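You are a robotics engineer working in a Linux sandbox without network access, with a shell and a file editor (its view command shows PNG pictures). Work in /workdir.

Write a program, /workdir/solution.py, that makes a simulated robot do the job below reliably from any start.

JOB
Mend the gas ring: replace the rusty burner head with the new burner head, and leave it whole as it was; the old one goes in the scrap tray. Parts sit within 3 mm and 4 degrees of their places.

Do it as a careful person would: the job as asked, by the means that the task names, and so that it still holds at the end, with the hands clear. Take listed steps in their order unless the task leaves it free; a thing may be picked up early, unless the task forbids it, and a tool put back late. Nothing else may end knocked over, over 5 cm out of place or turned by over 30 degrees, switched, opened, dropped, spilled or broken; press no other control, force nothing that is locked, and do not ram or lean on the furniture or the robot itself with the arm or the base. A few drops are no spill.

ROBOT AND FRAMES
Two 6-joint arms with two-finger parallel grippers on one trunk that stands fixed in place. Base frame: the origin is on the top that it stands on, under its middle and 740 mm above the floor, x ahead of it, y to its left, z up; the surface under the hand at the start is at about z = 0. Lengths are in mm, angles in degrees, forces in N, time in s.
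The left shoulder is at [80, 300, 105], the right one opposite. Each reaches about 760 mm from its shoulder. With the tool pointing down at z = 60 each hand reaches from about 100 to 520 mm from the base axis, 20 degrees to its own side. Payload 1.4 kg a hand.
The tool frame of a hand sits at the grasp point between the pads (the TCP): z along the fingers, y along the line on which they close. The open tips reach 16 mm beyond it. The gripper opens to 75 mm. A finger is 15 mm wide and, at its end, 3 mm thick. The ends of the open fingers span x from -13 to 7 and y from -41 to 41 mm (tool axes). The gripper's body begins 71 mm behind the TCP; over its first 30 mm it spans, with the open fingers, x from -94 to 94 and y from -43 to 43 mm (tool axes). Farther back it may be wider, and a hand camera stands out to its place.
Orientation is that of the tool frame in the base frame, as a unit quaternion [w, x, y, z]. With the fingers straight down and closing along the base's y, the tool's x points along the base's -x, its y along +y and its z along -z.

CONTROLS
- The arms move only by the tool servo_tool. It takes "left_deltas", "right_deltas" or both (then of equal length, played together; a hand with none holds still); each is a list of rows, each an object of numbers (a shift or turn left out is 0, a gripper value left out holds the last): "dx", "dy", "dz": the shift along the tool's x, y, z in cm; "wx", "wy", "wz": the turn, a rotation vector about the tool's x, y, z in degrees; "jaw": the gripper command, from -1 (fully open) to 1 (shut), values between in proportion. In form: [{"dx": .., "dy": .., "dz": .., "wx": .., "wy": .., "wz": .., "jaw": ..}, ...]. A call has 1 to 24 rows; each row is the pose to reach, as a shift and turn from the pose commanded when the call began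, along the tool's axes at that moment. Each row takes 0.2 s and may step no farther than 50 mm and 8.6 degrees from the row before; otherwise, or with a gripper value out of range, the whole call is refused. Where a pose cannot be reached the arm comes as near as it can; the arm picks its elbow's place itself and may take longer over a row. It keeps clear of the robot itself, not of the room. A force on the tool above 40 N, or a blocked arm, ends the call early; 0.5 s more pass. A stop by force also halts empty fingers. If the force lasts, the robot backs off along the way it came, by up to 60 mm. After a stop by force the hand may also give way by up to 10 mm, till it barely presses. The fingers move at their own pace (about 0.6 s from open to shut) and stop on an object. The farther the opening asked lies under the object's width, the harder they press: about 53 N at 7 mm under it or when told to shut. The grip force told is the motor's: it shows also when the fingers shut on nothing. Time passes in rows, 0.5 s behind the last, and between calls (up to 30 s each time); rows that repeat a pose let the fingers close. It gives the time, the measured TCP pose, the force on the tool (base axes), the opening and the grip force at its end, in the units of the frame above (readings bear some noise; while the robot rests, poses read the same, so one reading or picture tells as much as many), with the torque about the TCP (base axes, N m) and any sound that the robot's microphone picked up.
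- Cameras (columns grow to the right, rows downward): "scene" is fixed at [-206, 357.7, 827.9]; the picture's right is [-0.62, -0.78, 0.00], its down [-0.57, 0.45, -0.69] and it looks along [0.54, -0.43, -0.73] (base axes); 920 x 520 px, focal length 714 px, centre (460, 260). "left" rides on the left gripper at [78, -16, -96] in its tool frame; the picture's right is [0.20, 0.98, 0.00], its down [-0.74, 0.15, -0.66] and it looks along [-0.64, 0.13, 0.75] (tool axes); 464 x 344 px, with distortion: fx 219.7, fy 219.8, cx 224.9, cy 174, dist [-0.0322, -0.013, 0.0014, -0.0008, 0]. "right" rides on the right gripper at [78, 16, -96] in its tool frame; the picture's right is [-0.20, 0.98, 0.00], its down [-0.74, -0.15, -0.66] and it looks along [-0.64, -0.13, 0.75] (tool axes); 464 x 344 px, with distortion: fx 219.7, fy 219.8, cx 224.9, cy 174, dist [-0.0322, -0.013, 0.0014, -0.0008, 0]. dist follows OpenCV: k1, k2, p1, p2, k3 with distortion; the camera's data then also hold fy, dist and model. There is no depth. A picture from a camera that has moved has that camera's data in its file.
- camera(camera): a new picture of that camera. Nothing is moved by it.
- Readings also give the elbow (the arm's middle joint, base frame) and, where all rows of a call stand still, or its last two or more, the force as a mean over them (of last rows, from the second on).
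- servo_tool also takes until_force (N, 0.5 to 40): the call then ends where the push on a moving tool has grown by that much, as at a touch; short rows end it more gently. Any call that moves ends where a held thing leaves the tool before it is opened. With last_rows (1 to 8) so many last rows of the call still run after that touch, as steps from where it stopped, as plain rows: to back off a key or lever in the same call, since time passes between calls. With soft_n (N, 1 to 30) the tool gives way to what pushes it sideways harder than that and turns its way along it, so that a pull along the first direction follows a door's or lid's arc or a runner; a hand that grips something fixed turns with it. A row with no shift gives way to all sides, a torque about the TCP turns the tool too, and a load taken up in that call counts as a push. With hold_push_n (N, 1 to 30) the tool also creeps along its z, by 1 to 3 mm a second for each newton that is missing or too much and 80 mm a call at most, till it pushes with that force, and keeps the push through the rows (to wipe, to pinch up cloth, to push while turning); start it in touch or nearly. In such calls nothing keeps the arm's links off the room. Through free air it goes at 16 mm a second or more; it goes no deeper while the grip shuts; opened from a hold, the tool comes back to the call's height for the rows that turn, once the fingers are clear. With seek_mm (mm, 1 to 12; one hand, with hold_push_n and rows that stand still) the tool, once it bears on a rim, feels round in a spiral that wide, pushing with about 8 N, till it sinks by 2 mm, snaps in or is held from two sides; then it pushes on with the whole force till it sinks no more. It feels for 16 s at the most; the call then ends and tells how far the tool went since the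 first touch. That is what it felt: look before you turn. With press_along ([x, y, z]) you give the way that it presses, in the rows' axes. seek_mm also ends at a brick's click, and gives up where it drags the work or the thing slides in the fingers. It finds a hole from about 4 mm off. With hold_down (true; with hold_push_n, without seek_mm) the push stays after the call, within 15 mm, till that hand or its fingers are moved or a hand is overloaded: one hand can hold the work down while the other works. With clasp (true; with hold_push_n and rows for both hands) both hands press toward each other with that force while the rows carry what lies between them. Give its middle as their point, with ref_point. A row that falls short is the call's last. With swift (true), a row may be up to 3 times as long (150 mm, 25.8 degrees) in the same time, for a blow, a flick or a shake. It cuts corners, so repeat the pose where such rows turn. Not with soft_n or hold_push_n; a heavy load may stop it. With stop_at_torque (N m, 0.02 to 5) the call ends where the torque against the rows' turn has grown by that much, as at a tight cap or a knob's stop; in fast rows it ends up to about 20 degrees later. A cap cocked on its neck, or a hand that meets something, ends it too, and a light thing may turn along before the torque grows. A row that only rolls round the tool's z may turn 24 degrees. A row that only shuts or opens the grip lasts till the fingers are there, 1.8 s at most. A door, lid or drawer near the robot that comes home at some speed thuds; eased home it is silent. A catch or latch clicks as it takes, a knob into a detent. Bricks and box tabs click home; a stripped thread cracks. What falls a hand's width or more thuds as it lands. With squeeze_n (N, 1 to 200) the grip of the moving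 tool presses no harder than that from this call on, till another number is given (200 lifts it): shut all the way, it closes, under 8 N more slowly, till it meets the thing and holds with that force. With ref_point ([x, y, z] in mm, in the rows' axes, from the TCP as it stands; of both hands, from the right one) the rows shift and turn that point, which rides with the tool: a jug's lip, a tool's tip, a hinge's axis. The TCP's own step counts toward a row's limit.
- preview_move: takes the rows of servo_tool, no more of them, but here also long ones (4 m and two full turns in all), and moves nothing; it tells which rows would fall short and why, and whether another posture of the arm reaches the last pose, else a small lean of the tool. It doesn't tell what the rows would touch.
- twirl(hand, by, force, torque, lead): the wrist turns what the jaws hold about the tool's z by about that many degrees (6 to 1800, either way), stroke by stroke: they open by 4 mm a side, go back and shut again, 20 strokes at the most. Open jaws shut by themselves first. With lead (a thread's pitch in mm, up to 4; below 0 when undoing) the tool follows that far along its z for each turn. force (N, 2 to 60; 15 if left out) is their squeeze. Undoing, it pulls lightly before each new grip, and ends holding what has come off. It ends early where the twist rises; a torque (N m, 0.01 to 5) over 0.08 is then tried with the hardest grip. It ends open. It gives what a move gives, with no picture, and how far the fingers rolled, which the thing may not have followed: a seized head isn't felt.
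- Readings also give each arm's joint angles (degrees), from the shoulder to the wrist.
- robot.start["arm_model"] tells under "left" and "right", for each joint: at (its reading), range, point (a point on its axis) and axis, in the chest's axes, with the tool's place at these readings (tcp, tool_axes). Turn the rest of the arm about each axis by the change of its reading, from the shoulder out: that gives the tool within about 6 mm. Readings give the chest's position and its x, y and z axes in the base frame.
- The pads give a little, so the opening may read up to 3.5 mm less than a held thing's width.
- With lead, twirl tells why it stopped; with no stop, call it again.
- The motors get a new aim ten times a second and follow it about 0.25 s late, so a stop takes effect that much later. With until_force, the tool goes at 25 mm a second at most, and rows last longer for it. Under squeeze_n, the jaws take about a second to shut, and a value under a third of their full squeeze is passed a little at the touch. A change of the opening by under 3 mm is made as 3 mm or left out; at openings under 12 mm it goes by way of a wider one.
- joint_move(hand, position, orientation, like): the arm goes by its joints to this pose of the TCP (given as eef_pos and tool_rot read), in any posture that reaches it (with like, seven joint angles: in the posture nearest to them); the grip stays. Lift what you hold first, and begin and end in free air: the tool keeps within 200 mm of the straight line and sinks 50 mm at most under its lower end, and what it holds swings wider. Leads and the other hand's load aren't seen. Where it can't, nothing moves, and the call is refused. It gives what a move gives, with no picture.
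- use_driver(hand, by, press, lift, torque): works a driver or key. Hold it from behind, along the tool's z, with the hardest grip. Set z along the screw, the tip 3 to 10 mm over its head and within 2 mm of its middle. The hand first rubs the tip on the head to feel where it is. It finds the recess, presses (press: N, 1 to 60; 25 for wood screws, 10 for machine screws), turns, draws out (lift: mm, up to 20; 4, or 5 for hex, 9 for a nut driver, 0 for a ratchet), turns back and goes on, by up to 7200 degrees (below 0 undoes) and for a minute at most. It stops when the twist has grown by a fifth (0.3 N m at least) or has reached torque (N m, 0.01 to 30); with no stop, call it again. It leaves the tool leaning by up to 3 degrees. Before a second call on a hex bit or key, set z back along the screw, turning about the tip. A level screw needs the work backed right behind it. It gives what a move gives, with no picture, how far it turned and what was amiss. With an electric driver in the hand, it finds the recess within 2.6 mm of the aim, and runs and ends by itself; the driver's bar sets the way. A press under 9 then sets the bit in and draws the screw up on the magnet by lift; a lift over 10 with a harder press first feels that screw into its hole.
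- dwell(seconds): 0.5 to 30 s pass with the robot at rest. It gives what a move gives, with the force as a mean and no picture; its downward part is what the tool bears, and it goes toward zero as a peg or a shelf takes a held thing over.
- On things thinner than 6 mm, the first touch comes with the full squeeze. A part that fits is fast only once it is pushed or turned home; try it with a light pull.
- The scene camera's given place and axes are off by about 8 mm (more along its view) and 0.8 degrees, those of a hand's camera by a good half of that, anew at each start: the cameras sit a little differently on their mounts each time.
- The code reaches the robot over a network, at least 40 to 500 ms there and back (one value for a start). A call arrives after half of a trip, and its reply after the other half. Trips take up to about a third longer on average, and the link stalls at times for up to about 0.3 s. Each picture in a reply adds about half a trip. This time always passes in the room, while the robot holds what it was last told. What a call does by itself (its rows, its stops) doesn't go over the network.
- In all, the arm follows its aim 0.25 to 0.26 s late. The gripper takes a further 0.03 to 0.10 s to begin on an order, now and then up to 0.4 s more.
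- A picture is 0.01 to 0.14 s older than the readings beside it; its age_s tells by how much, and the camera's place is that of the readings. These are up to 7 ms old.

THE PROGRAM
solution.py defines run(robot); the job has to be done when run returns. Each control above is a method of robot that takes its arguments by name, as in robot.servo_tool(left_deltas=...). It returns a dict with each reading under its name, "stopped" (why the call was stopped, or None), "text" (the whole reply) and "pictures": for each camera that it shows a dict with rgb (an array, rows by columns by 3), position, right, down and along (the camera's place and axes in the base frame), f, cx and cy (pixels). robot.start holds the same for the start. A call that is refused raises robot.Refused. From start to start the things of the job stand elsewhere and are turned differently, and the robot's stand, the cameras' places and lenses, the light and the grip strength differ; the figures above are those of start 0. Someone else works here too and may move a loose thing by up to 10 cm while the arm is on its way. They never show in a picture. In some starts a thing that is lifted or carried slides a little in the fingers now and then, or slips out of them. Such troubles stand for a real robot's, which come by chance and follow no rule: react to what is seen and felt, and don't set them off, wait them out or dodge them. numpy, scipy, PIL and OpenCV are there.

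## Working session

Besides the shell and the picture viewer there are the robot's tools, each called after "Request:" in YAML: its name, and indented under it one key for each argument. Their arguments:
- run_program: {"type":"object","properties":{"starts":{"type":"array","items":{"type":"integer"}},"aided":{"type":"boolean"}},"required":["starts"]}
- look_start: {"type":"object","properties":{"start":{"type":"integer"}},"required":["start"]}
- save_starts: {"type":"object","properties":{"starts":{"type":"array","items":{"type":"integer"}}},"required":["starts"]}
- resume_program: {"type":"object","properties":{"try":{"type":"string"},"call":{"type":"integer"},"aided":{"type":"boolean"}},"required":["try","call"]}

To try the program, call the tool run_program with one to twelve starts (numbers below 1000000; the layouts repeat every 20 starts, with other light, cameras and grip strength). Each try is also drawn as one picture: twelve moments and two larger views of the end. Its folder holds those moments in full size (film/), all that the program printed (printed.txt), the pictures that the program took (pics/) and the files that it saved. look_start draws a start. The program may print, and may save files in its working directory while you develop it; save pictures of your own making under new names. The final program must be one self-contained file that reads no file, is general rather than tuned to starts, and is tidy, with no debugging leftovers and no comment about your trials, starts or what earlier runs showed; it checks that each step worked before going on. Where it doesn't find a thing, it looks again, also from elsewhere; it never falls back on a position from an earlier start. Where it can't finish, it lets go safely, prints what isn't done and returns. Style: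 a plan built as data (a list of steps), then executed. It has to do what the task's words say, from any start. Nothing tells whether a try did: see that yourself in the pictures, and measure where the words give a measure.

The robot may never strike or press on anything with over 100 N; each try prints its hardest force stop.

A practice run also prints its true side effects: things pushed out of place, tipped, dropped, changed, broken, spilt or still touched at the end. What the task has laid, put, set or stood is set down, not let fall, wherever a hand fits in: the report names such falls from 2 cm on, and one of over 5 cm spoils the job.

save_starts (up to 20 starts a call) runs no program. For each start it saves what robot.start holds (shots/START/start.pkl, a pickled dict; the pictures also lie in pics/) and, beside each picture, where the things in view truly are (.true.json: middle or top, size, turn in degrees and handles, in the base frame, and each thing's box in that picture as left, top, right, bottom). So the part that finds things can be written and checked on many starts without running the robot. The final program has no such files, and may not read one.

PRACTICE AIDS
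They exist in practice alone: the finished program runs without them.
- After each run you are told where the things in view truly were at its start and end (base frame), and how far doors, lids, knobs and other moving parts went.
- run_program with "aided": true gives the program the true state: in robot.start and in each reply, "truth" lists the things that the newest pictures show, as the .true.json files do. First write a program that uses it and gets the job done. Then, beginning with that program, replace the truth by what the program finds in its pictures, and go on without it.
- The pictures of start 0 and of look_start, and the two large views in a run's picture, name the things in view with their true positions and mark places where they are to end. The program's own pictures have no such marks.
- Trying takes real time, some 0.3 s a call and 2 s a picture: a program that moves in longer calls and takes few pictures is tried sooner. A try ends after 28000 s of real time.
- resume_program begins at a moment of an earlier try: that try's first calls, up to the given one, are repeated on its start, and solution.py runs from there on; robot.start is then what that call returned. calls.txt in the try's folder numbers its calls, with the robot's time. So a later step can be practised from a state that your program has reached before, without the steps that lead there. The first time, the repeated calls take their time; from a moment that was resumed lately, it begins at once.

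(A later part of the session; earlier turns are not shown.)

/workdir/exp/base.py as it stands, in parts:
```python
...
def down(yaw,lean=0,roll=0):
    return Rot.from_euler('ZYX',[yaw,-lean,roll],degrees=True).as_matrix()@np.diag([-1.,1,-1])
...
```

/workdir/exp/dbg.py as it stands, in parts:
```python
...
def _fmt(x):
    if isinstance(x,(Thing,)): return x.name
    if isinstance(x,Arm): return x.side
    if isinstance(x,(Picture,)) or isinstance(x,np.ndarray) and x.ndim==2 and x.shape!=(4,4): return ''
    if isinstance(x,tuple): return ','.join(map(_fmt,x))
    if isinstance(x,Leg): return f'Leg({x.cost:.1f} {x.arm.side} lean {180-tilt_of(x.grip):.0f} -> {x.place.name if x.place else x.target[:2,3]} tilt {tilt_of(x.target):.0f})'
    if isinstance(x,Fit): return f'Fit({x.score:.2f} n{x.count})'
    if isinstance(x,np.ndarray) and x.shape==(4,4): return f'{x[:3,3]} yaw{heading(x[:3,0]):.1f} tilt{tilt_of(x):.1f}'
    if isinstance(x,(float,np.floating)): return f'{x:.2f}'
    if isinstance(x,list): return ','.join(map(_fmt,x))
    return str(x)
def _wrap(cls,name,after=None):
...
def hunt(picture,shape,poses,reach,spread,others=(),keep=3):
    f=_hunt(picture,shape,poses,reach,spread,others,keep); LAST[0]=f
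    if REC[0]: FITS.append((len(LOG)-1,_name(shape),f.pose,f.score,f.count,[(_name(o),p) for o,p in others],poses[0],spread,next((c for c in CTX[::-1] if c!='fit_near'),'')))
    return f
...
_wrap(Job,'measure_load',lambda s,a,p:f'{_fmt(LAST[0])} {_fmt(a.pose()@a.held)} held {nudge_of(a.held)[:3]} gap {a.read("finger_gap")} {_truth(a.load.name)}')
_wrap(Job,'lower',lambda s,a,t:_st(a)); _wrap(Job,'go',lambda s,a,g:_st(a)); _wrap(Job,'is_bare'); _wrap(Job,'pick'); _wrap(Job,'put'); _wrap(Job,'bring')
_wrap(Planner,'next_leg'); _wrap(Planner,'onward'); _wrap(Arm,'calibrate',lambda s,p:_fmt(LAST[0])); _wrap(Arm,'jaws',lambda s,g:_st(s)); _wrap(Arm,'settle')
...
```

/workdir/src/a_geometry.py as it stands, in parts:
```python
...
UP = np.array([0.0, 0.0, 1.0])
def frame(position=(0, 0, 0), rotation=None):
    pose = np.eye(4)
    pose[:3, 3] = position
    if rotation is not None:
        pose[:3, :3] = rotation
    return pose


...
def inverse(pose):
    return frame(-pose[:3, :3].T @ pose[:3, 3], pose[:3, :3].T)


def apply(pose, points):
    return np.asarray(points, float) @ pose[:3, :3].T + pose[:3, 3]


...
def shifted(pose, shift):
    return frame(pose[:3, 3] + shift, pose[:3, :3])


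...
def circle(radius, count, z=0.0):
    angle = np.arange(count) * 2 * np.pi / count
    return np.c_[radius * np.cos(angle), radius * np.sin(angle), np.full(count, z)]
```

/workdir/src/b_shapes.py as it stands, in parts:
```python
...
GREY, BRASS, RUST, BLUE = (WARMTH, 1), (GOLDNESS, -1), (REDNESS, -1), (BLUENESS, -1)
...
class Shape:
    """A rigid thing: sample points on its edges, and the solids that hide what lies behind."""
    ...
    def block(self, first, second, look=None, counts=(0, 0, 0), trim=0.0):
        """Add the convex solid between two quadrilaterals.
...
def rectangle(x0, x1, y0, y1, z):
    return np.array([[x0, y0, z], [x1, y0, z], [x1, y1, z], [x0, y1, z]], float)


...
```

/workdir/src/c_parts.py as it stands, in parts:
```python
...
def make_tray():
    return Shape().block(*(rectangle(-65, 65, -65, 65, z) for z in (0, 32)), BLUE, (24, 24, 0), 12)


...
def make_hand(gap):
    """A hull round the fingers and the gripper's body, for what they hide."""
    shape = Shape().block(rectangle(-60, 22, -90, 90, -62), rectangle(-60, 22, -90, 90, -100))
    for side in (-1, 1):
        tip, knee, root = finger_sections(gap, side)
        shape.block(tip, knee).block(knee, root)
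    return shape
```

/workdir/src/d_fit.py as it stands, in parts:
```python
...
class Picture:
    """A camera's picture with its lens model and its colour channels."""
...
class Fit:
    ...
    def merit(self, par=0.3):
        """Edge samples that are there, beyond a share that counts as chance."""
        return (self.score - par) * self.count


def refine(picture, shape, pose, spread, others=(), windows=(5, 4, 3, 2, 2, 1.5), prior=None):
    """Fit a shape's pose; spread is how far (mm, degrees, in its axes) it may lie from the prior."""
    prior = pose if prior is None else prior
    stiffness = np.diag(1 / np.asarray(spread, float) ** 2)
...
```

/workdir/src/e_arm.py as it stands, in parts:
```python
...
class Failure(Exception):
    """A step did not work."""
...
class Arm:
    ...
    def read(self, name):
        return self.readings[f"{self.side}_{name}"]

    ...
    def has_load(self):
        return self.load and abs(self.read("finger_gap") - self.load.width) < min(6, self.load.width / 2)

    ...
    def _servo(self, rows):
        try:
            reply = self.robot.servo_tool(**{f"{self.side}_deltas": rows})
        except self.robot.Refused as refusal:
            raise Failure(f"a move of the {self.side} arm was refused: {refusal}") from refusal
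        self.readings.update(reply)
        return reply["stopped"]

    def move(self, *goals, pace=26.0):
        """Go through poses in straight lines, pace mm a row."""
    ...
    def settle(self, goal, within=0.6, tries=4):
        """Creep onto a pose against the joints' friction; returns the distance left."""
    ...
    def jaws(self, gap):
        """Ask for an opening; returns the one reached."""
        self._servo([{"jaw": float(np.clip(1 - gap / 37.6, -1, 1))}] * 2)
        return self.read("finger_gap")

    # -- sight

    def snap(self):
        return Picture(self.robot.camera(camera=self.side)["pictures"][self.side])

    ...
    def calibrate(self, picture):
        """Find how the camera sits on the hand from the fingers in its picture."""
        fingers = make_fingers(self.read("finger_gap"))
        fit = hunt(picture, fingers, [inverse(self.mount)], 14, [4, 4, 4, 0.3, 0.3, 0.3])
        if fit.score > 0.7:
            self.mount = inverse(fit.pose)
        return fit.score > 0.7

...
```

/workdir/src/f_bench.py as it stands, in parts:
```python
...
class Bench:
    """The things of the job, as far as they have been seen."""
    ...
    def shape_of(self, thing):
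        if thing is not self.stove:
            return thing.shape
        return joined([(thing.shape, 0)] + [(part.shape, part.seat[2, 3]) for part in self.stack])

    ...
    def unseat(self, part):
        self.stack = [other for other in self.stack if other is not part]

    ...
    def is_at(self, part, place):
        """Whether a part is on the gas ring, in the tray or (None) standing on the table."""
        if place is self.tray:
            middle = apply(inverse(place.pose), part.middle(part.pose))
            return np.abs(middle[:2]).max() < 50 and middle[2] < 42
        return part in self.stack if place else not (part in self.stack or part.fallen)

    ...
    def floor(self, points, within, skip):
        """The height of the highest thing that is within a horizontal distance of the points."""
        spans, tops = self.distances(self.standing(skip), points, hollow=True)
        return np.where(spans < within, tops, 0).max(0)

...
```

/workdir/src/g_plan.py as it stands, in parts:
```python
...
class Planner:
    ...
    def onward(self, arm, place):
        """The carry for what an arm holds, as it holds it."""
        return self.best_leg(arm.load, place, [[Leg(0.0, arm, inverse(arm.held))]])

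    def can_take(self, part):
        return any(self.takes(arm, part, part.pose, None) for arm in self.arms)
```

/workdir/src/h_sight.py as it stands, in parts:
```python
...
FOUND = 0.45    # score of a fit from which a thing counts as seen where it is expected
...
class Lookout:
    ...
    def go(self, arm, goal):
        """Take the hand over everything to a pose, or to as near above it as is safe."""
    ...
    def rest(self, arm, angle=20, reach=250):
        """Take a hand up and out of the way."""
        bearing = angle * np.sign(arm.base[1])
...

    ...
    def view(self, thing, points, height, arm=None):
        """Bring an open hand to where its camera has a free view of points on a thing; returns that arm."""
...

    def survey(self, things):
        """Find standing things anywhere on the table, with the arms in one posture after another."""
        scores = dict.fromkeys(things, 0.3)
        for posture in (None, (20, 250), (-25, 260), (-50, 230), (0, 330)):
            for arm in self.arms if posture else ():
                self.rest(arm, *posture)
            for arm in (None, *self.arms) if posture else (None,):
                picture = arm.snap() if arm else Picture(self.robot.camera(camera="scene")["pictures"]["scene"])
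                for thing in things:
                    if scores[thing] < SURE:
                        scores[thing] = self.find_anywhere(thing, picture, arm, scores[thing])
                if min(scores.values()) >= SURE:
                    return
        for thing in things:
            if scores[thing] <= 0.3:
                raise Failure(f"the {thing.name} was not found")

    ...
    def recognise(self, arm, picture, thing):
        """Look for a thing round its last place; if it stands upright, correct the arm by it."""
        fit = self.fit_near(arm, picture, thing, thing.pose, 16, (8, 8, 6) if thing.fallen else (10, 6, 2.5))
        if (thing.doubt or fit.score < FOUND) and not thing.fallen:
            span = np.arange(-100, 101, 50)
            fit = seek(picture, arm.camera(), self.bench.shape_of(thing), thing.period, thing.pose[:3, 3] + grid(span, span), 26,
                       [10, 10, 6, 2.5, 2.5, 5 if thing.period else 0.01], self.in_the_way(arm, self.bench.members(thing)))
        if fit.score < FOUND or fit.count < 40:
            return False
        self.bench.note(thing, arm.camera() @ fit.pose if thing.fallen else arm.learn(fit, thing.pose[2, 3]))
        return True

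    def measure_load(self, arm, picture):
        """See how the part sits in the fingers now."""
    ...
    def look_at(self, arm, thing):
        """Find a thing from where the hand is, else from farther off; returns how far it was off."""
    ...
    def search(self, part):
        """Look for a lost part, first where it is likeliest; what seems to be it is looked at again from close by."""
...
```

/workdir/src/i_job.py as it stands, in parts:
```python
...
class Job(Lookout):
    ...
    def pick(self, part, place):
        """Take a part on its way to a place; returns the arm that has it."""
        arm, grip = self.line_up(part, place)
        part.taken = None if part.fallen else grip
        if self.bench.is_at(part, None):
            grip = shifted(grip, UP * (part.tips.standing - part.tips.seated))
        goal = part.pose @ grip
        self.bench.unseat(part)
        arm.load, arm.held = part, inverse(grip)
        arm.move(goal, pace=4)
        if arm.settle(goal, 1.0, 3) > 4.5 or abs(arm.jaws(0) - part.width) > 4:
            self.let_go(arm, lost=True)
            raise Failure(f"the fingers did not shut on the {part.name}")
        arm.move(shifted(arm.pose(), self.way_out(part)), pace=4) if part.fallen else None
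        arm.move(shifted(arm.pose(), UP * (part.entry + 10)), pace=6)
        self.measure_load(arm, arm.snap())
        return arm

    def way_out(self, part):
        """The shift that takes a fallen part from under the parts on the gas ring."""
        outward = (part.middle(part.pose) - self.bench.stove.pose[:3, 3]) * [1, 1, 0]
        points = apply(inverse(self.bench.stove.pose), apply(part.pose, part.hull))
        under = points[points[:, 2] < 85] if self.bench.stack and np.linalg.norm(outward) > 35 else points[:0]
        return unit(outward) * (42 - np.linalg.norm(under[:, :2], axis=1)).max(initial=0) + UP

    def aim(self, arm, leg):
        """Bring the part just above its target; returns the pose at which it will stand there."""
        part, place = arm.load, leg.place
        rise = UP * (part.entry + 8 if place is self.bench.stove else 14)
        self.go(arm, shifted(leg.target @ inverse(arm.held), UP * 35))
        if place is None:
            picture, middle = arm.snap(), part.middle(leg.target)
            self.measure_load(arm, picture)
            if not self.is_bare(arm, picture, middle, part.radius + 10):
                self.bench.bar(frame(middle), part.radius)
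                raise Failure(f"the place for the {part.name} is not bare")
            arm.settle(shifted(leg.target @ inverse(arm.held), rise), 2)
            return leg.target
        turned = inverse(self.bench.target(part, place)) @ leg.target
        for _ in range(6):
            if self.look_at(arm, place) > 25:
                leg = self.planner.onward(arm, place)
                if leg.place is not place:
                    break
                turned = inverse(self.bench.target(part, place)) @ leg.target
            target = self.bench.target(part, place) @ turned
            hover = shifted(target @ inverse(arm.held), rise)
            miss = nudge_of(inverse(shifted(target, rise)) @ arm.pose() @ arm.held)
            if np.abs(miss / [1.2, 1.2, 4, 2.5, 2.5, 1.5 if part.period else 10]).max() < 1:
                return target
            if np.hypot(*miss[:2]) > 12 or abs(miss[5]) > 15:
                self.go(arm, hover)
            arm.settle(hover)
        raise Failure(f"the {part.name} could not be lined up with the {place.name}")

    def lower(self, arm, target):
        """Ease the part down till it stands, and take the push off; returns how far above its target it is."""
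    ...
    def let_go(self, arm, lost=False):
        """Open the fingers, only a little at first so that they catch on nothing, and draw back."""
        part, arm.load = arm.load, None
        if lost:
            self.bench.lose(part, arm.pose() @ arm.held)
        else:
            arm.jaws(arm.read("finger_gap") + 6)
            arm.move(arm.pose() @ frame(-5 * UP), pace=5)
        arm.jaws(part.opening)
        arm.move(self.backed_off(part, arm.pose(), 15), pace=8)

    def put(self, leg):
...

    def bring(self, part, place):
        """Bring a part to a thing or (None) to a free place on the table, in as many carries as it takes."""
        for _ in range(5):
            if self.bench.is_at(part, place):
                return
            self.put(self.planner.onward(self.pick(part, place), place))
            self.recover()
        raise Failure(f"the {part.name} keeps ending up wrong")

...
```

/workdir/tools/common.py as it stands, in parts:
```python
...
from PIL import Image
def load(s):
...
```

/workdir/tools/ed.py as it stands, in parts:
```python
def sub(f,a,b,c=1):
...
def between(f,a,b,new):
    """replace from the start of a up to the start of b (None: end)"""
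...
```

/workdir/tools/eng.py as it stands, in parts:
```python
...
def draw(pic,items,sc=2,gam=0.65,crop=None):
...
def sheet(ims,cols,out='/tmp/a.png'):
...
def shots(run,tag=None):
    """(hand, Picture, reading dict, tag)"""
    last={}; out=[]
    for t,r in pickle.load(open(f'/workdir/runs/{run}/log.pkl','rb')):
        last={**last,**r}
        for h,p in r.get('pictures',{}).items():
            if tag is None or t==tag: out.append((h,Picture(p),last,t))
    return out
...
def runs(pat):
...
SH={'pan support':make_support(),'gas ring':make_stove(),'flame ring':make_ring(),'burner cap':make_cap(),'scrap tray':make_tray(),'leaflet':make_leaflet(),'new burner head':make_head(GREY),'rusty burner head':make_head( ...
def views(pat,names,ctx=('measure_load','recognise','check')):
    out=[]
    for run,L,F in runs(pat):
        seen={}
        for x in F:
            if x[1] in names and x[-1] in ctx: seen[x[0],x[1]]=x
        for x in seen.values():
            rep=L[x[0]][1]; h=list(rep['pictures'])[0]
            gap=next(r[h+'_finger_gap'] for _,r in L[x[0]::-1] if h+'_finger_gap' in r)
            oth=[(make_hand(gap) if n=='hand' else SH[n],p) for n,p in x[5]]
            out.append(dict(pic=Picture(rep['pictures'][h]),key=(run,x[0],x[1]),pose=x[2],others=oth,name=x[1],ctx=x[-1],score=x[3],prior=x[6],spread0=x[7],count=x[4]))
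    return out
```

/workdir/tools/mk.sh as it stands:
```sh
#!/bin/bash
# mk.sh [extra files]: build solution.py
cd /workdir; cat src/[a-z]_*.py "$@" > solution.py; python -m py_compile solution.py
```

```bash
cd /workdir && export OMP_NUM_THREADS=1 OPENBLAS_NUM_THREADS=1 && cat > tools/showfit.py <<'E'
from eng import *
# showfit.py run call[:name] ... : last fit at these calls
run=sys.argv[1]; _,L,F=next(runs(run)); ims=[]
def shp(n):
    if isinstance(n,tuple):
        b=Bench([]); b.stack=[b.things[x] for x in n[1]]; return b.shape_of(b.stove)
    return SH[n]
for a in sys.argv[2:]:
    c,_,nm=a.partition(':'); c=int(c); rep=L[c][1]; h=list(rep['pictures'])[0]; pic=Picture(rep['pictures'][h])
    gap=next(r[h+'_finger_gap'] for _,r in L[c::-1] if h+'_finger_gap' in r) if h!='scene' else 70
    xs=[x for x in F if x[0]==c and nm in str(x[1]) and (nm=='stove' or not nm or not isinstance(x[1],tuple))]
    items=[(shp(x[1]),x[2],[(make_hand(gap) if n=='hand' else shp(n),p) for n,p in x[5]]) for x in xs[-1:]] if nm!='-' else []
    im=draw(pic,items,sc=int(__import__('os').environ.get('SC',1))); cv2.putText(im,a+(' %.2f'%xs[-1][3] if xs else ''),(3,15),0,0.5,(255,255,0),1); ims.append(im)
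sheet(ims,int(__import__('os').environ.get('COLS',3)))
E
python tools/showfit.py 013_start19 125:tray 131:tray 140:tray 145:tray 148:tray 153:tray; grep -h "recognise.*scrap" runs/00[89]*/log.txt runs/013*/log.txt | sed -E 's/ +/ /g; s/recognise right scrap tray => //' | cut -c1-150 | awk 'NR%2' | head -40
```

```text
[128 t205] True Fit(0.86 n60) [ 383.4 -214.9 0. ] yaw-1.6 tilt0.0 resid [-0.1 0.2 0.2 2.1 0.4 0.2] truth [378.0, -206.0, 16.0] yaw 93.0 tilt 0 z [0.0,
[138 t216] True Fit(0.76 n83) [ 386.3 -213.9 0. ] yaw-1.2 tilt0.0 resid [-0.2 0. 0.3 -1.4 0.5 -0.3] truth [378.0, -206.0, 16.0] yaw 93.0 tilt 0 z [0.0
[98 t152] True Fit(0.79 n69) [ 349.1 -342.2 0. ] yaw126.2 tilt0.0 resid [ 0.3 -0. 0.4 0.8 0.8 -90.4] truth [332.0, -348.0, 16.0] yaw -57.0 tilt 0 z [0
[111 t166] True Fit(0.95 n66) [ 347.1 -342.7 0. ] yaw126.4 tilt0.0 resid [ 0.2 0.4 0.6 0.8 -0.7 -0.1] truth [332.0, -348.0, 16.0] yaw -57.0 tilt 0 z [
[108 t168] True Fit(0.88 n73) [ 234.1 -419.4 0. ] yaw1.2 tilt0.0 resid [-0.4 -0.3 0.5 -0.9 3.2 -0.6] truth [239.0, -415.0, 16.0] yaw -91.0 tilt 0 z [0
[117 t176] True Fit(0.94 n71) [ 230.6 -418.3 0. ] yaw1.7 tilt0.0 resid [ 0.3 -0.2 0. -1. 0.9 -0.7] truth [239.0, -415.0, 16.0] yaw -91.0 tilt 0 z [0.0
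[105 t165] True Fit(0.78 n74) [ 417.2 -349.7 0. ] yaw91.0 tilt0.0 resid [ 0. -3.1 -1.3 0.9 1.3 -0. ] truth [421.0, -341.0, 16.0] yaw -89.0 tilt 0 z [0
[115 t172] True Fit(0.77 n77) [ 418.2 -350.4 0. ] yaw91.1 tilt0.0 resid [ 0. -2.4 -1. 0.8 1.2 -0. ] truth [421.0, -341.0, 16.0] yaw -89.0 tilt 0 z [0.
[97 t164] True Fit(0.97 n49) [ 290.6 -294. 0. ] yaw-7.1 tilt0.0 resid [132.7 -0. -2.4 0.1 0.8 0. ] truth [416.0, -308.0, 16.0] yaw 82.0 tilt 0 z [0.0,
[103 t171] False Fit(0.31 n31) [ 290.6 -294. 0. ] yaw-7.1 tilt0.0 resid [121.5 10. 0. 0. -0.3 22.2] truth [416.0, -308.0, 16.0] yaw 82.0 tilt 0 z [0.0
[107 t176] False Fit(0.99 n43) [ 290.6 -294. 0. ] yaw-7.1 tilt0.0 resid [128.1 1. 0.1 -0.7 0.9 -0.2] truth [416.0, -308.0, 16.0] yaw 82.0 tilt 0 z [0.
[116 t189] True Fit(0.72 n73) [ 433.1 -310.2 0. ] yaw-6.8 tilt0.0 resid [-0.5 0.8 -0.2 -2.1 0.4 -0.1] truth [416.0, -308.0, 16.0] yaw 82.0 tilt 0 z [0
[99 t147] False Fit(0.99 n40) [ 421.7 -355. 0. ] yaw77.3 tilt0.0 resid [23.2 -0.9 -3.5 0.4 -0.1 -1.1] truth [434.0, -329.0, 16.0] yaw -104.0 tilt 0 z 
[108 t154] True Fit(0.93 n60) [ 433.2 -331.5 0. ] yaw76.8 tilt0.0 resid [ 0.2 -1.2 -0.4 0.6 1.1 -0. ] truth [434.0, -329.0, 16.0] yaw -104.0 tilt 0 z 
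[115 t159] True Fit(0.96 n64) [ 433.7 -333. 0. ] yaw76.4 tilt0.0 resid [ 0.2 -0.7 -0.2 0.3 0.8 -0. ] truth [434.0, -329.0, 16.0] yaw -104.0 tilt 0 z [
[130 t196] True Fit(0.95 n57) [ 261.9 -229.2 0. ] yaw120.4 tilt0.0 resid [ 1. -1.2 -2.7 -0.7 -0.7 -0.3] truth [247.0, -238.0, 16.0] yaw -58.0 tilt 0 z
[137 t201] True Fit(0.89 n71) [ 258.7 -230.4 0. ] yaw120.3 tilt0.0 resid [ 0.2 0.2 0.5 0.9 -1.1 0.3] truth [247.0, -238.0, 16.0] yaw -58.0 tilt 0 z [0
[94 t178] False Fit(0.99 n39) [ 520.4 -224.1 0. ] yaw-6.2 tilt0.0 resid [-33.2 9.6 -2.9 0.3 -1.5 179.8] truth [488.0, -207.0, 16.0] yaw -95.0 tilt 0 z
[99 t185] True Fit(0.75 n53) [ 504. -214.6 0. ] yaw-5.9 tilt0.0 resid [ 2.1 -1.1 -2.6 -0.7 -0.4 89.9] truth [488.0, -207.0, 16.0] yaw -95.0 tilt 0 z [
[111 t202] True Fit(0.93 n63) [ 486.6 -209.7 0. ] yaw-6.0 tilt0.0 resid [ 0.8 0. -0.2 -0.3 0.2 -0.1] truth [488.0, -207.0, 16.0] yaw -95.0 tilt 0 z [0
[146 t206] True Fit(0.84 n75) [ 476.9 -283.7 0. ] yaw10.3 tilt0.0 resid [-1.1 0.7 -3. 0.3 5.3 1.1] truth [439.0, -290.0, 16.0] yaw -82.0 tilt 0 z [0.0
[153 t212] True Fit(0.79 n76) [ 460.7 -287. 0. ] yaw10.7 tilt0.0 resid [-0.1 -0. -0.1 -0.6 -0.1 -0.1] truth [439.0, -290.0, 16.0] yaw -82.0 tilt 0 z [
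[163 t219] True Fit(0.75 n77) [ 466.9 -285.7 0. ] yaw10.7 tilt0.0 resid [ 0.1 0. -0.5 -0.7 -0.1 -0.1] truth [439.0, -290.0, 16.0] yaw -82.0 tilt 0 z [
[175 t229] True Fit(0.79 n71) [ 466.5 -286. 0. ] yaw11.4 tilt0.0 resid [-0. -0. 0.1 0.1 1.3 0. ] truth [439.0, -290.0, 16.0] yaw -82.0 tilt 0 z [0.0, 
[134 t223] True Fit(0.99 n69) [ 474.1 -211.4 0. ] yaw28.9 tilt0.0 resid [-0.2 0.3 0.8 0.8 0.3 0.1] truth [467.0, -214.0, 16.0] yaw -59.0 tilt 0 z [0.0
[145 t235] True Fit(0.96 n71) [ 474.3 -210.5 0. ] yaw29.1 tilt0.0 resid [-0. 0. 0. 0.1 -0.1 0. ] truth [467.0, -214.0, 16.0] yaw -59.0 tilt 0 z [0.0, 
[133 t225] True Fit(0.75 n83) [ 411.4 -190.8 0. ] yaw95.8 tilt0.0 resid [-0. 0.2 -1. 1.2 0.2 -0.1] truth [412.0, -192.0, 16.0] yaw -84.0 tilt 0 z [0.0
[145 t237] True Fit(0.78 n84) [ 410.6 -192. 0. ] yaw95.4 tilt0.0 resid [ 0. 0.2 -0.2 0.7 0.3 -0. ] truth [412.0, -192.0, 16.0] yaw -84.0 tilt 0 z [0.0
[101 t162] True Fit(0.91 n59) [ 519.1 -412.7 0. ] yaw90.3 tilt0.0 resid [-0.7 -0.7 -3.5 1.5 3.7 -0.7] truth [520.0, -412.0, 16.0] yaw -88.0 tilt 0 z [
[111 t171] True Fit(0.86 n72) [ 520.8 -411.8 0. ] yaw89.8 tilt0.0 resid [-0.2 0.6 1.1 2.1 0. 0.1] truth [520.0, -412.0, 16.0] yaw -88.0 tilt 0 z [0.0,
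[106 t171] True Fit(0.92 n60) [ 365.8 -314.6 0. ] yaw-2.0 tilt0.0 resid [-0.1 -0. -0.3 -0.6 0.6 -0. ] truth [373.0, -311.0, 16.0] yaw -92.0 tilt 0 z [
[116 t180] True Fit(0.74 n68) [ 364.1 -313.2 0. ] yaw-2.0 tilt0.0 resid [-0.1 0. -0. -0.3 0.2 0. ] truth [373.0, -311.0, 16.0] yaw -92.0 tilt 0 z [0.0
[111 t182] True Fit(0.83 n55) [ 518. -291.4 0. ] yaw71.6 tilt0.0 resid [-0.6 -0.8 -3.7 1.1 -3.4 -0.4] truth [507.0, -285.0, 16.0] yaw -110.0 tilt 0 z 
[122 t194] True Fit(0.76 n69) [ 518.4 -291. 0. ] yaw71.5 tilt0.0 resid [-0.2 0. -0.9 0.3 -1.9 0.1] truth [507.0, -285.0, 16.0] yaw -110.0 tilt 0 z [0.
[104 t149] True Fit(0.91 n60) [ 441.3 -269.2 0. ] yaw78.3 tilt0.0 resid [ -0. -0.2 -1.1 -0.2 1.1 -90.1] truth [433.0, -260.0, 16.0] yaw -100.0 tilt 0 
[114 t157] True Fit(0.99 n61) [ 433.8 -266.9 0. ] yaw78.2 tilt0.0 resid [ 0.2 -0.7 0.2 0.4 1.1 -0. ] truth [433.0, -260.0, 16.0] yaw -100.0 tilt 0 z [
[125 t210] True Fit(0.89 n42) [ 252.7 -258.5 0. ] yaw7.2 tilt0.0 resid [47.9 -0. -1. 0. 0.9 -0. ] truth [319.0, -248.0, 16.0] yaw -80.0 tilt 0 z [0.0,
[140 t231] True Fit(0.71 n81) [ 338.5 -249. 0. ] yaw6.9 tilt0.0 resid [-1. -0. 0.2 -0.5 -0.7 -0.1] truth [320.0, -247.0, 16.0] yaw -80.0 tilt 0 z [0.0
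[148 t239] True Fit(0.72 n83) [ 337.8 -249.5 0. ] yaw6.8 tilt0.0 resid [-0.2 0. -0.1 -0.9 -0.3 -0. ] truth [320.0, -247.0, 16.0] yaw -80.0 tilt 0 z [0
[185 t285] True Fit(0.95 n70) [ 342.5 -247.5 0. ] yaw6.8 tilt0.0 resid [-0. -0. 0.2 -0.3 -0.1 -0. ] truth [320.0, -247.0, 16.0] yaw -80.0 tilt 0 z [0.
```

View /tmp/a.png

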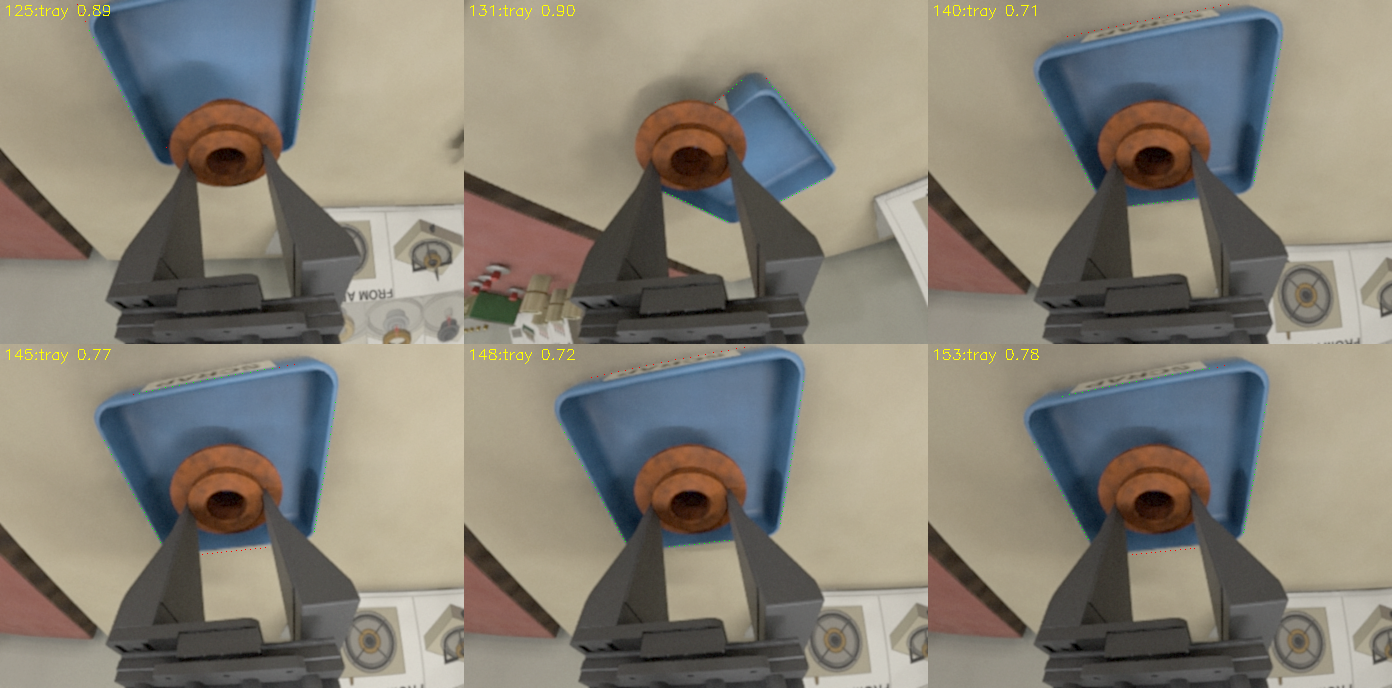

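```bash
cd /workdir && python - <<'E'
import sys; sys.path.insert(0,'tools')
from ed import *
sub('src/c_parts.py','''    return Shape().block(*(rectangle(-65, 65, -65, 65, z) for z in (0, 32)), BLUE, (24, 24, 0), 12)
''','''    shape = Shape().block(*(rectangle(-65, 65, -65, 65, z) for z in (0, 32)), BLUE, (36, 24, 0), 12)
    points = shape.edges["point"]
    shape.edges = shape.edges[(points[:, 2] > 0) | (np.abs(points[:, :2]).min(1) > 36)]    # not where a label may be
    return shape
''')
sub('src/d_fit.py','''        return (self.score - par) * self.count
''','''        return (self.score - par) * self.count

    def holds(self, score):
        """Whether it has that score, on enough edges to pin the thing down."""
        return self.score > score and self.count >= 40 and np.linalg.eigvalsh(self.weight[:2, :2])[0] > 2
''')
sub('src/h_sight.py','''        if (thing.doubt or fit.score < FOUND) and not thing.fallen:''','''        if (thing.doubt or not fit.holds(FOUND)) and not thing.fallen:''')
sub('src/h_sight.py','''        if fit.score < FOUND or fit.count < 40:
            return False''','''        if not fit.holds(FOUND):
            return False''')
sub('src/e_arm.py','''        self._servo([{"jaw": float(np.clip(1 - gap / 37.6, -1, 1))}] * 2)
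        return self.read("finger_gap")
''','''        self._servo([{"jaw": float(np.clip(1 - gap / 37.6, -1, 1))}] * 2)
        reached = self.read("finger_gap")
        return self.jaws(reached - 3) if reached < gap - 4 else reached    # never spread them inside something
''')
between('src/i_job.py','        goal = part.pose @ grip\n        self.bench.unseat(part)','    def way_out','''        goal = part.pose @ grip
        self.bench.unseat(part)
        arm.load, arm.held = part, inverse(grip)
        arm.move(goal, pace=4)
        if arm.settle(goal, 1.0, 3) > 4.5 or abs(arm.jaws(0) - part.width) > 4:
            self.let_go(arm, lost=True)
            raise Failure(f"the fingers did not shut on the {part.name}")
        if part.fallen:
            arm.move(shifted(arm.pose(), self.way_out(part)), pace=4)
        arm.move(shifted(arm.pose(), UP * (part.entry + 10)), pace=6)
        self.measure_load(arm, arm.snap())
        return arm

''')
sub('src/i_job.py','''        rise = UP * (part.entry + 8 if place is self.bench.stove else 14)
        self.go(arm, shifted(leg.target @ inverse(arm.held), UP * 35))
''','''        rise, play = (UP * (part.entry + 8), 1.2) if place is self.bench.stove else (UP * 14, 3)
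        above = shifted(leg.target @ inverse(arm.held), UP * 35)
        self.go(arm, above @ frame([35 * (place is self.bench.tray), 0, 0]))    # from farther back, all of the tray shows
''')
sub('src/i_job.py','[1.2, 1.2, 4, 2.5, 2.5, 1.5','[play, play, 4, 2.5, 2.5, 1.5')
sub('src/i_job.py','''            arm.move(arm.pose() @ frame(-5 * UP), pace=5)
''','''            arm.settle(arm.pose() @ frame(-8 * UP), 3)
''')
between('src/i_job.py','    def bring(self',None,'''    def carry(self, part, place):
        """Move a part one leg of its way to a thing or (None) to a free place on the table."""
        self.put(self.planner.onward(self.pick(part, place), place))

    def recover(self):
        """Set down what is still held, and find what is lost."""
        for arm in self.arms:
            if arm.has_load():
                self.put(self.planner.onward(arm, None))
            elif arm.load:
                self.let_go(arm, lost=True)
        for part in self.bench.parts:
            if part.lost:
                self.search(part)

    def withdraw(self, arm):
        """Take a hand away; what it still holds is set down right where it is."""
        if arm.has_load():
            pose = arm.pose() @ arm.held
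            points = apply(pose, arm.load.hull)
            self.lower(arm, shifted(pose, UP * (self.bench.floor(points, 3, [arm.load]) - points[:, 2]).max()))
        if arm.load:
            self.let_go(arm, lost=True)
        self.rest(arm)


# ---------------------------------------------------------------- the plan

WHOLE = ("new burner head", "flame ring", "burner cap", "pan support")    # the mended gas ring, from below
SCRAP = "rusty burner head"
PATIENCE = 10                                                             # tries for one and the same step or trouble

Step = namedtuple("Step", "part place")    # a place of None is a free one on the table


def make_plan(job):
    """The steps that are left, as the parts now stand."""
    bench = job.bench
    whole, scrap = [bench.things[name] for name in WHOLE], bench.things[SCRAP]
    right = len(list(takewhile(lambda pair: pair[0] is pair[1], zip(whole, bench.stack))))
    scrapped = bench.is_at(scrap, bench.tray)
    fallen = [part for part in bench.parts if part.fallen and not (part is scrap and scrapped)]
    return ([Step(part, None) for part in fallen if job.planner.can_take(part)]
            + [Step(part, None) for part in reversed(bench.stack[right:]) if part is not scrap]
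            + [Step(scrap, bench.tray)] * (not scrapped)
            + [Step(part, bench.stove) for part in whole[right:]])


def execute(job):
    """Work off the plan, which is brought up to date after each carry; returns the steps that are left."""
    plan, tries = None, Counter()
    while max(tries.values(), default=0) < PATIENCE:
        try:
            if plan is None:
                job.get_bearings()
            job.recover()
            plan = make_plan(job)
            if not plan:
                break
            tries[plan[0]] += 1
            job.carry(*plan[0])
        except Failure as trouble:
            print(f"Trouble: {trouble}.")
            tries[str(trouble)] += 2
    return plan


def run(robot):
    job = Job(robot)
    left = execute(job)
    for arm in job.arms:
        try:
            job.withdraw(arm)
        except Failure as trouble:
            print(f"Not done: the {arm.side} hand may not be clear, as {trouble}.")
    if left is None:
        print("Not done: the whole job, as its things were not found.")
    for part, place in left or ():
        print(f"Not done: the {part.name} is still to go to the {place.name if place else 'table'}.")
''')
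sub('src/h_sight.py','''    def survey(self, things):''','''    def get_bearings(self):
        """Find how the cameras sit on the hands, and where the things stand."""
        for arm in self.arms:
            picture = arm.lens
            for posture in ((20, 250), (-25, 260), (45, 300), None):
                if arm.calibrate(picture):
                    break
                if not posture:
                    raise Failure(f"the {arm.side} camera does not show the fingers")
                self.rest(arm, *posture)
                picture = arm.snap()
        self.survey([thing for thing in self.bench.things.values() if thing not in self.bench.stack])
        stove = self.bench.stove
        self.look_at(self.view(stove, stove.pose[:3, 3] + circle(40, 12, 100), 65), stove)

    def survey(self, things):''')
sub('exp/dbg.py',"_wrap(Job,'bring')","_wrap(Job,'carry')")
sub('exp/dbg.py',"return f'Fit({x.score:.2f} n{x.count})'","return f'Fit({x.score:.2f} n{x.count} w{np.linalg.eigvalsh(x.weight[:2,:2])[0]:.0f})'")
E
cat > tools/ev.sh <<'E'
#!/bin/bash
# ev.sh run : events
grep -E "^\[[0-9]+ t[0-9]+\] (pick|judge|lose|FAILURE|  !!|search|confirm|lower)" /workdir/runs/$1/log.txt | grep -vE "${2:-^$}" | sed -E 's/ => None//; s/ +/ /g; s/burner //g; s/\.0([],])/\1/g; s/; the commanded pose is now the measured one//; s/\(the readings are from after the stop\)//' | cut -c1-${W:-190}
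E
chmod +x tools/ev.sh
export OMP_NUM_THREADS=1 OPENBLAS_NUM_THREADS=1
cat > /tmp/t.py <<'E'
import sys; sys.path.insert(0,'/workdir/tools')
from eng import *
for name in ['scrap tray','burner cap','flame ring','new burner head','pan support']:
    V=views('01[3]*',[name],('recognise',))+(views('009*',[name],('recognise',)) if name=='scrap tray' else [])
    o=[]
    for v in V:
        f=hunt(v['pic'],SH[name],[v['pose']],16,[10,10,6,2.5,2.5,4],v['others'])
        o.append(f"{f.score:.2f}/{f.count}/{np.linalg.eigvalsh(f.weight[:2,:2])[0]:.1f}")
    print(name,' '.join(o))
E
python /tmp/t.py
```

```text
scrap tray 0.89/49/9.5 0.77/68/23.2 0.76/67/22.6 0.98/63/7.7 0.89/54/12.2 0.99/62/4.4 0.99/61/3.6 0.99/63/6.4 0.94/46/0.0 0.92/53/6.6 0.71/69/16.8 0.72/71/10.0 0.87/69/5.9 0.71/71/18.0 0.92/56/11.8 0.90/67/5.2 0.73/73/15.4 0.93/51/0.0 0.93/41/1.1 0.06/20/0.0 0.63/41/0.2 0.99/45/0.4 0.91/51/5.4 0.77/68/8.6 0.99/70/5.0 0.97/41/1.2 0.77/47/6.7 0.92/60/3.2 0.93/67/4.4 0.95/65/4.2 0.99/69/8.5 0.94/47/16.7 0.94/52/15.8 0.88/62/27.2 0.86/62/21.7 0.99/39/0.5 1.00/40/0.5 0.89/44/8.2 0.96/52/1.0 0.93/63/2.6 0.99/65/5.4 0.77/63/6.5 0.93/49/5.5 0.90/67/5.0 0.68/69/22.3 0.78/67/20.9 0.76/68/22.3 0.78/69/24.8 0.92/47/10.8 0.99/59/28.2 0.95/60/25.7 0.96/65/18.4 0.98/50/0.7 0.83/73/4.9 0.86/71/5.2 0.88/69/4.5 0.99/66/8.5 0.89/53/14.7 0.86/63/29.2 0.85/65/30.9 0.84/65/30.6 0.91/56/15.4 0.76/65/27.2 0.73/67/25.9 0.99/63/9.3
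burner cap 0.92/85/52.8 0.91/86/57.9 0.94/83/47.9 0.91/85/63.1 0.94/82/48.2 0.90/85/65.0 0.88/86/44.6 0.81/87/37.5
flame ring 0.89/177/83.0 0.87/158/79.6 0.90/167/90.7 0.89/157/98.6 0.16/159/4.4 0.05/178/0.1 0.06/168/3.7 0.91/184/77.7 0.87/174/93.5 0.86/165/100.9 0.86/90/79.9 0.88/154/77.0
new burner head 0.75/211/83.2 0.76/209/104.2 0.72/206/89.0 0.72/195/102.8 0.74/205/74.4 0.72/203/87.8
pan support 0.97/302/101.4 0.95/318/127.0 0.96/290/113.9 0.95/294/137.5 0.97/296/100.7 0.97/266/110.2
```

```bash
cd /workdir && echo 'INJECT[:]=[0.02,3,()]' > exp/inj.py && tools/mk.sh exp/dbg.py exp/inj.py && echo ok
```

```text
ok
```

Request:
run_program:
  starts: [28,29,30,31]
  aided: true

```text
start 28: the program ran to its end; ended at 786 s after 373 calls; force stops 0; side effects: none; picture: runs/014_start28/film.png
truly, at the start (base frame, mm): gas ring middle [264.0, 9.0, 39.0], turned -47.0 degrees; new burner head middle [470.0, -277.0, 17.0], turned -75.0 degrees; flame ring middle [255.0, 1.0, 94.0], turned -47.0 degrees; burner cap middle [255.0, 1.0, 99.0], turned -47.0 degrees; pan support middle [255.0, 1.0, 93.0], turned -47.0 degrees; rusty burner head middle [255.0, 1.0, 79.0], turned -47.0 degrees; scrap tray top [520.0, -412.0, 4.0], turned -88.0 degrees; scrap tray middle [520.0, -412.0, 16.0], turned -88.0 degrees; gas ring knob middle [209.0, -123.0, 34.0], turned to 0.0 degrees (shut 0.0, open 90.0); leaflet middle [589.0, 74.0, 133.0], turned -84.0 degrees
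truly, at the end (base frame, mm): gas ring middle [264.0, 9.0, 39.0], turned -47.0 degrees; new burner head middle [255.0, 2.0, 79.0], turned 60.0 degrees; flame ring middle [256.0, 1.0, 94.0], turned -79.0 degrees; burner cap middle [256.0, 2.0, 99.0], turned -90.0 degrees; pan support middle [257.0, 2.0, 93.0], turned -47.0 degrees; rusty burner head middle [521.0, -412.0, 21.0], turned -120.0 degrees; scrap tray top [520.0, -411.0, 4.0], turned -88.0 degrees; scrap tray middle [520.0, -411.0, 16.0], turned -88.0 degrees; gas ring knob middle [209.0, -123.0, 34.0], turned to 0.0 degrees (shut 0.0, open 90.0); leaflet middle [589.0, 74.0, 133.0], turned -84.0 degrees
truly, parts that move: gas ring knob turns from 0 (shut) to 90 (open) degrees: 0 at the start, 0 to 0 on the way, 0 at the end
injected pan support [243.  -5. 117.]
Trouble: the right arm was stopped: INJECTED drop.
injected flame ring [259.   2. 110.]
Trouble: the left arm was stopped: INJECTED drop.
Trouble: the right arm was stopped: stopped in row 24 (right hand): the held thing left the tool; the commanded pose is now the measured one.

start 29: the program ran to its end; ended at 643 s after 323 calls; force stops 0; side effects: none; picture: runs/014_start29/film.png
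truly, at the start (base frame, mm): gas ring middle [264.0, 97.0, 39.0], turned -107.0 degrees; new burner head middle [343.0, -162.0, 17.0], turned 147.0 degrees; flame ring middle [252.0, 100.0, 94.0], turned -107.0 degrees; burner cap middle [252.0, 100.0, 99.0], turned -107.0 degrees; pan support middle [252.0, 100.0, 93.0], turned -107.0 degrees; rusty burner head middle [252.0, 100.0, 79.0], turned -107.0 degrees; scrap tray top [373.0, -311.0, 4.0], turned -92.0 degrees; scrap tray middle [373.0, -311.0, 16.0], turned -92.0 degrees; gas ring knob middle [122.0, 76.0, 34.0], turned to 0.0 degrees (shut 0.0, open 90.0); leaflet middle [608.0, 0.0, 133.0], turned -85.0 degrees
truly, at the end (base frame, mm): gas ring middle [264.0, 97.0, 39.0], turned -107.0 degrees; new burner head middle [343.0, -162.0, 17.0], turned 147.0 degrees; flame ring middle [203.0, 473.0, 8.0], turned 130.0 degrees; burner cap middle [170.0, -125.0, 11.0], turned -116.0 degrees; pan support middle [363.0, 357.0, 31.0], turned -33.0 degrees; rusty burner head middle [252.0, 100.0, 79.0], turned -107.0 degrees; scrap tray top [373.0, -311.0, 4.0], turned -92.0 degrees; scrap tray middle [373.0, -311.0, 16.0], turned -92.0 degrees; gas ring knob middle [122.0, 76.0, 34.0], turned to 0.0 degrees (shut 0.0, open 90.0)
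truly, parts that move: gas ring knob turns from 0 (shut) to 90 (open) degrees: 0 at the start, 0 to 0 on the way, 0 at the end
injected burner cap [254.  96. 116.]
Trouble: the left arm was stopped: INJECTED drop.
Trouble: the burner cap was not where it had been.
Trouble: the burner cap was not where it had been.
Trouble: the burner cap was not where it had been.
Trouble: the burner cap was not where it had been.
injected flame ring [258.  94. 111.]
Trouble: the left arm was stopped: INJECTED drop.
Trouble: the fingers could not be lined up with the flame ring.
Trouble: the fingers could not be lined up with the flame ring.
Trouble: the fingers could not be lined up with the flame ring.
Trouble: the fingers could not be lined up with the flame ring.
Trouble: the fingers could not be lined up with the flame ring.
Not done: the flame ring is still to go to the table.
Not done: the rusty burner head is still to go to the scrap tray.
Not done: the new burner head is still to go to the gas ring.
Not done: the flame ring is still to go to the gas ring.
Not done: the burner cap is still to go to the gas ring.
Not done: the pan support is still to go to the gas ring.

start 30: the program ran to its end; ended at 661 s after 388 calls; force stops 0; side effects: none; picture: runs/014_start30/film.png
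truly, at the start (base frame, mm): gas ring middle [381.0, 97.0, 39.0], turned -88.0 degrees; new burner head middle [136.0, 3.0, 17.0], turned 54.0 degrees; flame ring middle [369.0, 97.0, 94.0], turned -88.0 degrees; burner cap middle [369.0, 97.0, 99.0], turned -88.0 degrees; pan support middle [369.0, 97.0, 93.0], turned -88.0 degrees; rusty burner head middle [369.0, 97.0, 79.0], turned -88.0 degrees; scrap tray top [416.0, -308.0, 4.0], turned 82.0 degrees; scrap tray middle [416.0, -308.0, 16.0], turned 82.0 degrees; gas ring knob middle [253.0, 32.0, 34.0], turned to 0.0 degrees (shut 0.0, open 90.0); leaflet middle [630.0, 34.0, 133.0], turned -88.0 degrees
truly, at the end (base frame, mm): gas ring middle [381.0, 97.0, 39.0], turned -88.0 degrees; new burner head middle [369.0, 96.0, 79.0], turned 146.0 degrees; flame ring middle [369.0, 96.0, 94.0], turned -41.0 degrees; burner cap middle [276.0, 318.0, 11.0], turned -93.0 degrees; pan support middle [372.0, 371.0, 31.0], turned -28.0 degrees; rusty burner head middle [417.0, -308.0, 21.0], turned 11.0 degrees; scrap tray top [416.0, -308.0, 4.0], turned 82.0 degrees; scrap tray middle [416.0, -308.0, 16.0], turned 82.0 degrees
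truly, parts that move: gas ring knob turns from 0 (shut) to 90 (open) degrees: 0 at the start, 0 to 0 on the way, 0 at the end
injected rusty burner head [378.  90.  94.]
Trouble: the right arm was stopped: INJECTED drop.
injected rusty burner head [335. -86.  52.]
Trouble: the right arm was stopped: INJECTED drop.
Trouble: the right arm was stopped: stopped in row 6 (right hand): the held thing left the tool; the commanded pose is now the measured one.
Trouble: the fingers did not shut on the rusty burner head.
injected rusty burner head [ 225. -171.   -1.]
Trouble: the right arm was stopped: INJECTED drop.
Trouble: the flame ring did not go down to its place.
Trouble: the left arm was stopped: stopped in row 10 (left hand): the held thing left the tool; the commanded pose is now the measured one.
Trouble: no hand has the room and reach to move the burner cap.
Trouble: no hand has the room and reach to move the burner cap.
Trouble: no hand has the room and reach to move the burner cap.
Trouble: no hand has the room and reach to move the burner cap.
Trouble: no hand has the room and reach to move the burner cap.
Not done: the burner cap is still to go to the gas ring.
Not done: the pan support is still to go to the gas ring.

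start 31: the program ran to its end; ended at 472 s after 291 calls; force stops 0; side effects: none; picture: runs/014_start31/film.png
truly, at the start (base frame, mm): gas ring middle [297.0, 107.0, 39.0], turned -31.0 degrees; new burner head middle [161.0, -125.0, 17.0], turned -87.0 degrees; flame ring middle [291.0, 97.0, 94.0], turned -31.0 degrees; burner cap middle [291.0, 97.0, 99.0], turned -31.0 degrees; pan support middle [291.0, 97.0, 93.0], turned -31.0 degrees; rusty burner head middle [291.0, 97.0, 79.0], turned -31.0 degrees; scrap tray top [434.0, -329.0, 4.0], turned -104.0 degrees; scrap tray middle [434.0, -329.0, 16.0], turned -104.0 degrees; gas ring knob middle [282.0, -35.0, 34.0], turned to 0.0 degrees (shut 0.0, open 90.0); leaflet middle [608.0, -2.0, 133.0], turned -81.0 degrees
truly, at the end (base frame, mm): gas ring middle [297.0, 107.0, 39.0], turned -31.0 degrees; new burner head middle [291.0, 96.0, 79.0], turned -71.0 degrees; flame ring middle [292.0, 96.0, 94.0], turned -28.0 degrees; burner cap middle [291.0, 96.0, 99.0], turned 17.0 degrees; pan support middle [292.0, 95.0, 93.0], turned -31.0 degrees; rusty burner head middle [434.0, -330.0, 21.0], turned -163.0 degrees; scrap tray top [434.0, -329.0, 4.0], turned -104.0 degrees; scrap tray middle [434.0, -329.0, 16.0], turned -104.0 degrees; gas ring knob middle [282.0, -35.0, 34.0], turned to 0.0 degrees (shut 0.0, open 90.0)
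truly, parts that move: gas ring knob turns from 0 (shut) to 90 (open) degrees: 0 at the start, 0 to 0 on the way, 0 at the end
injected pan support [398. 355.  49.]
Trouble: the left arm was stopped: INJECTED drop.
injected flame ring [292.  94. 110.]
Trouble: the right arm was stopped: INJECTED drop.
injected rusty burner head [289.  93.  95.]
Trouble: the right arm was stopped: INJECTED drop.
```

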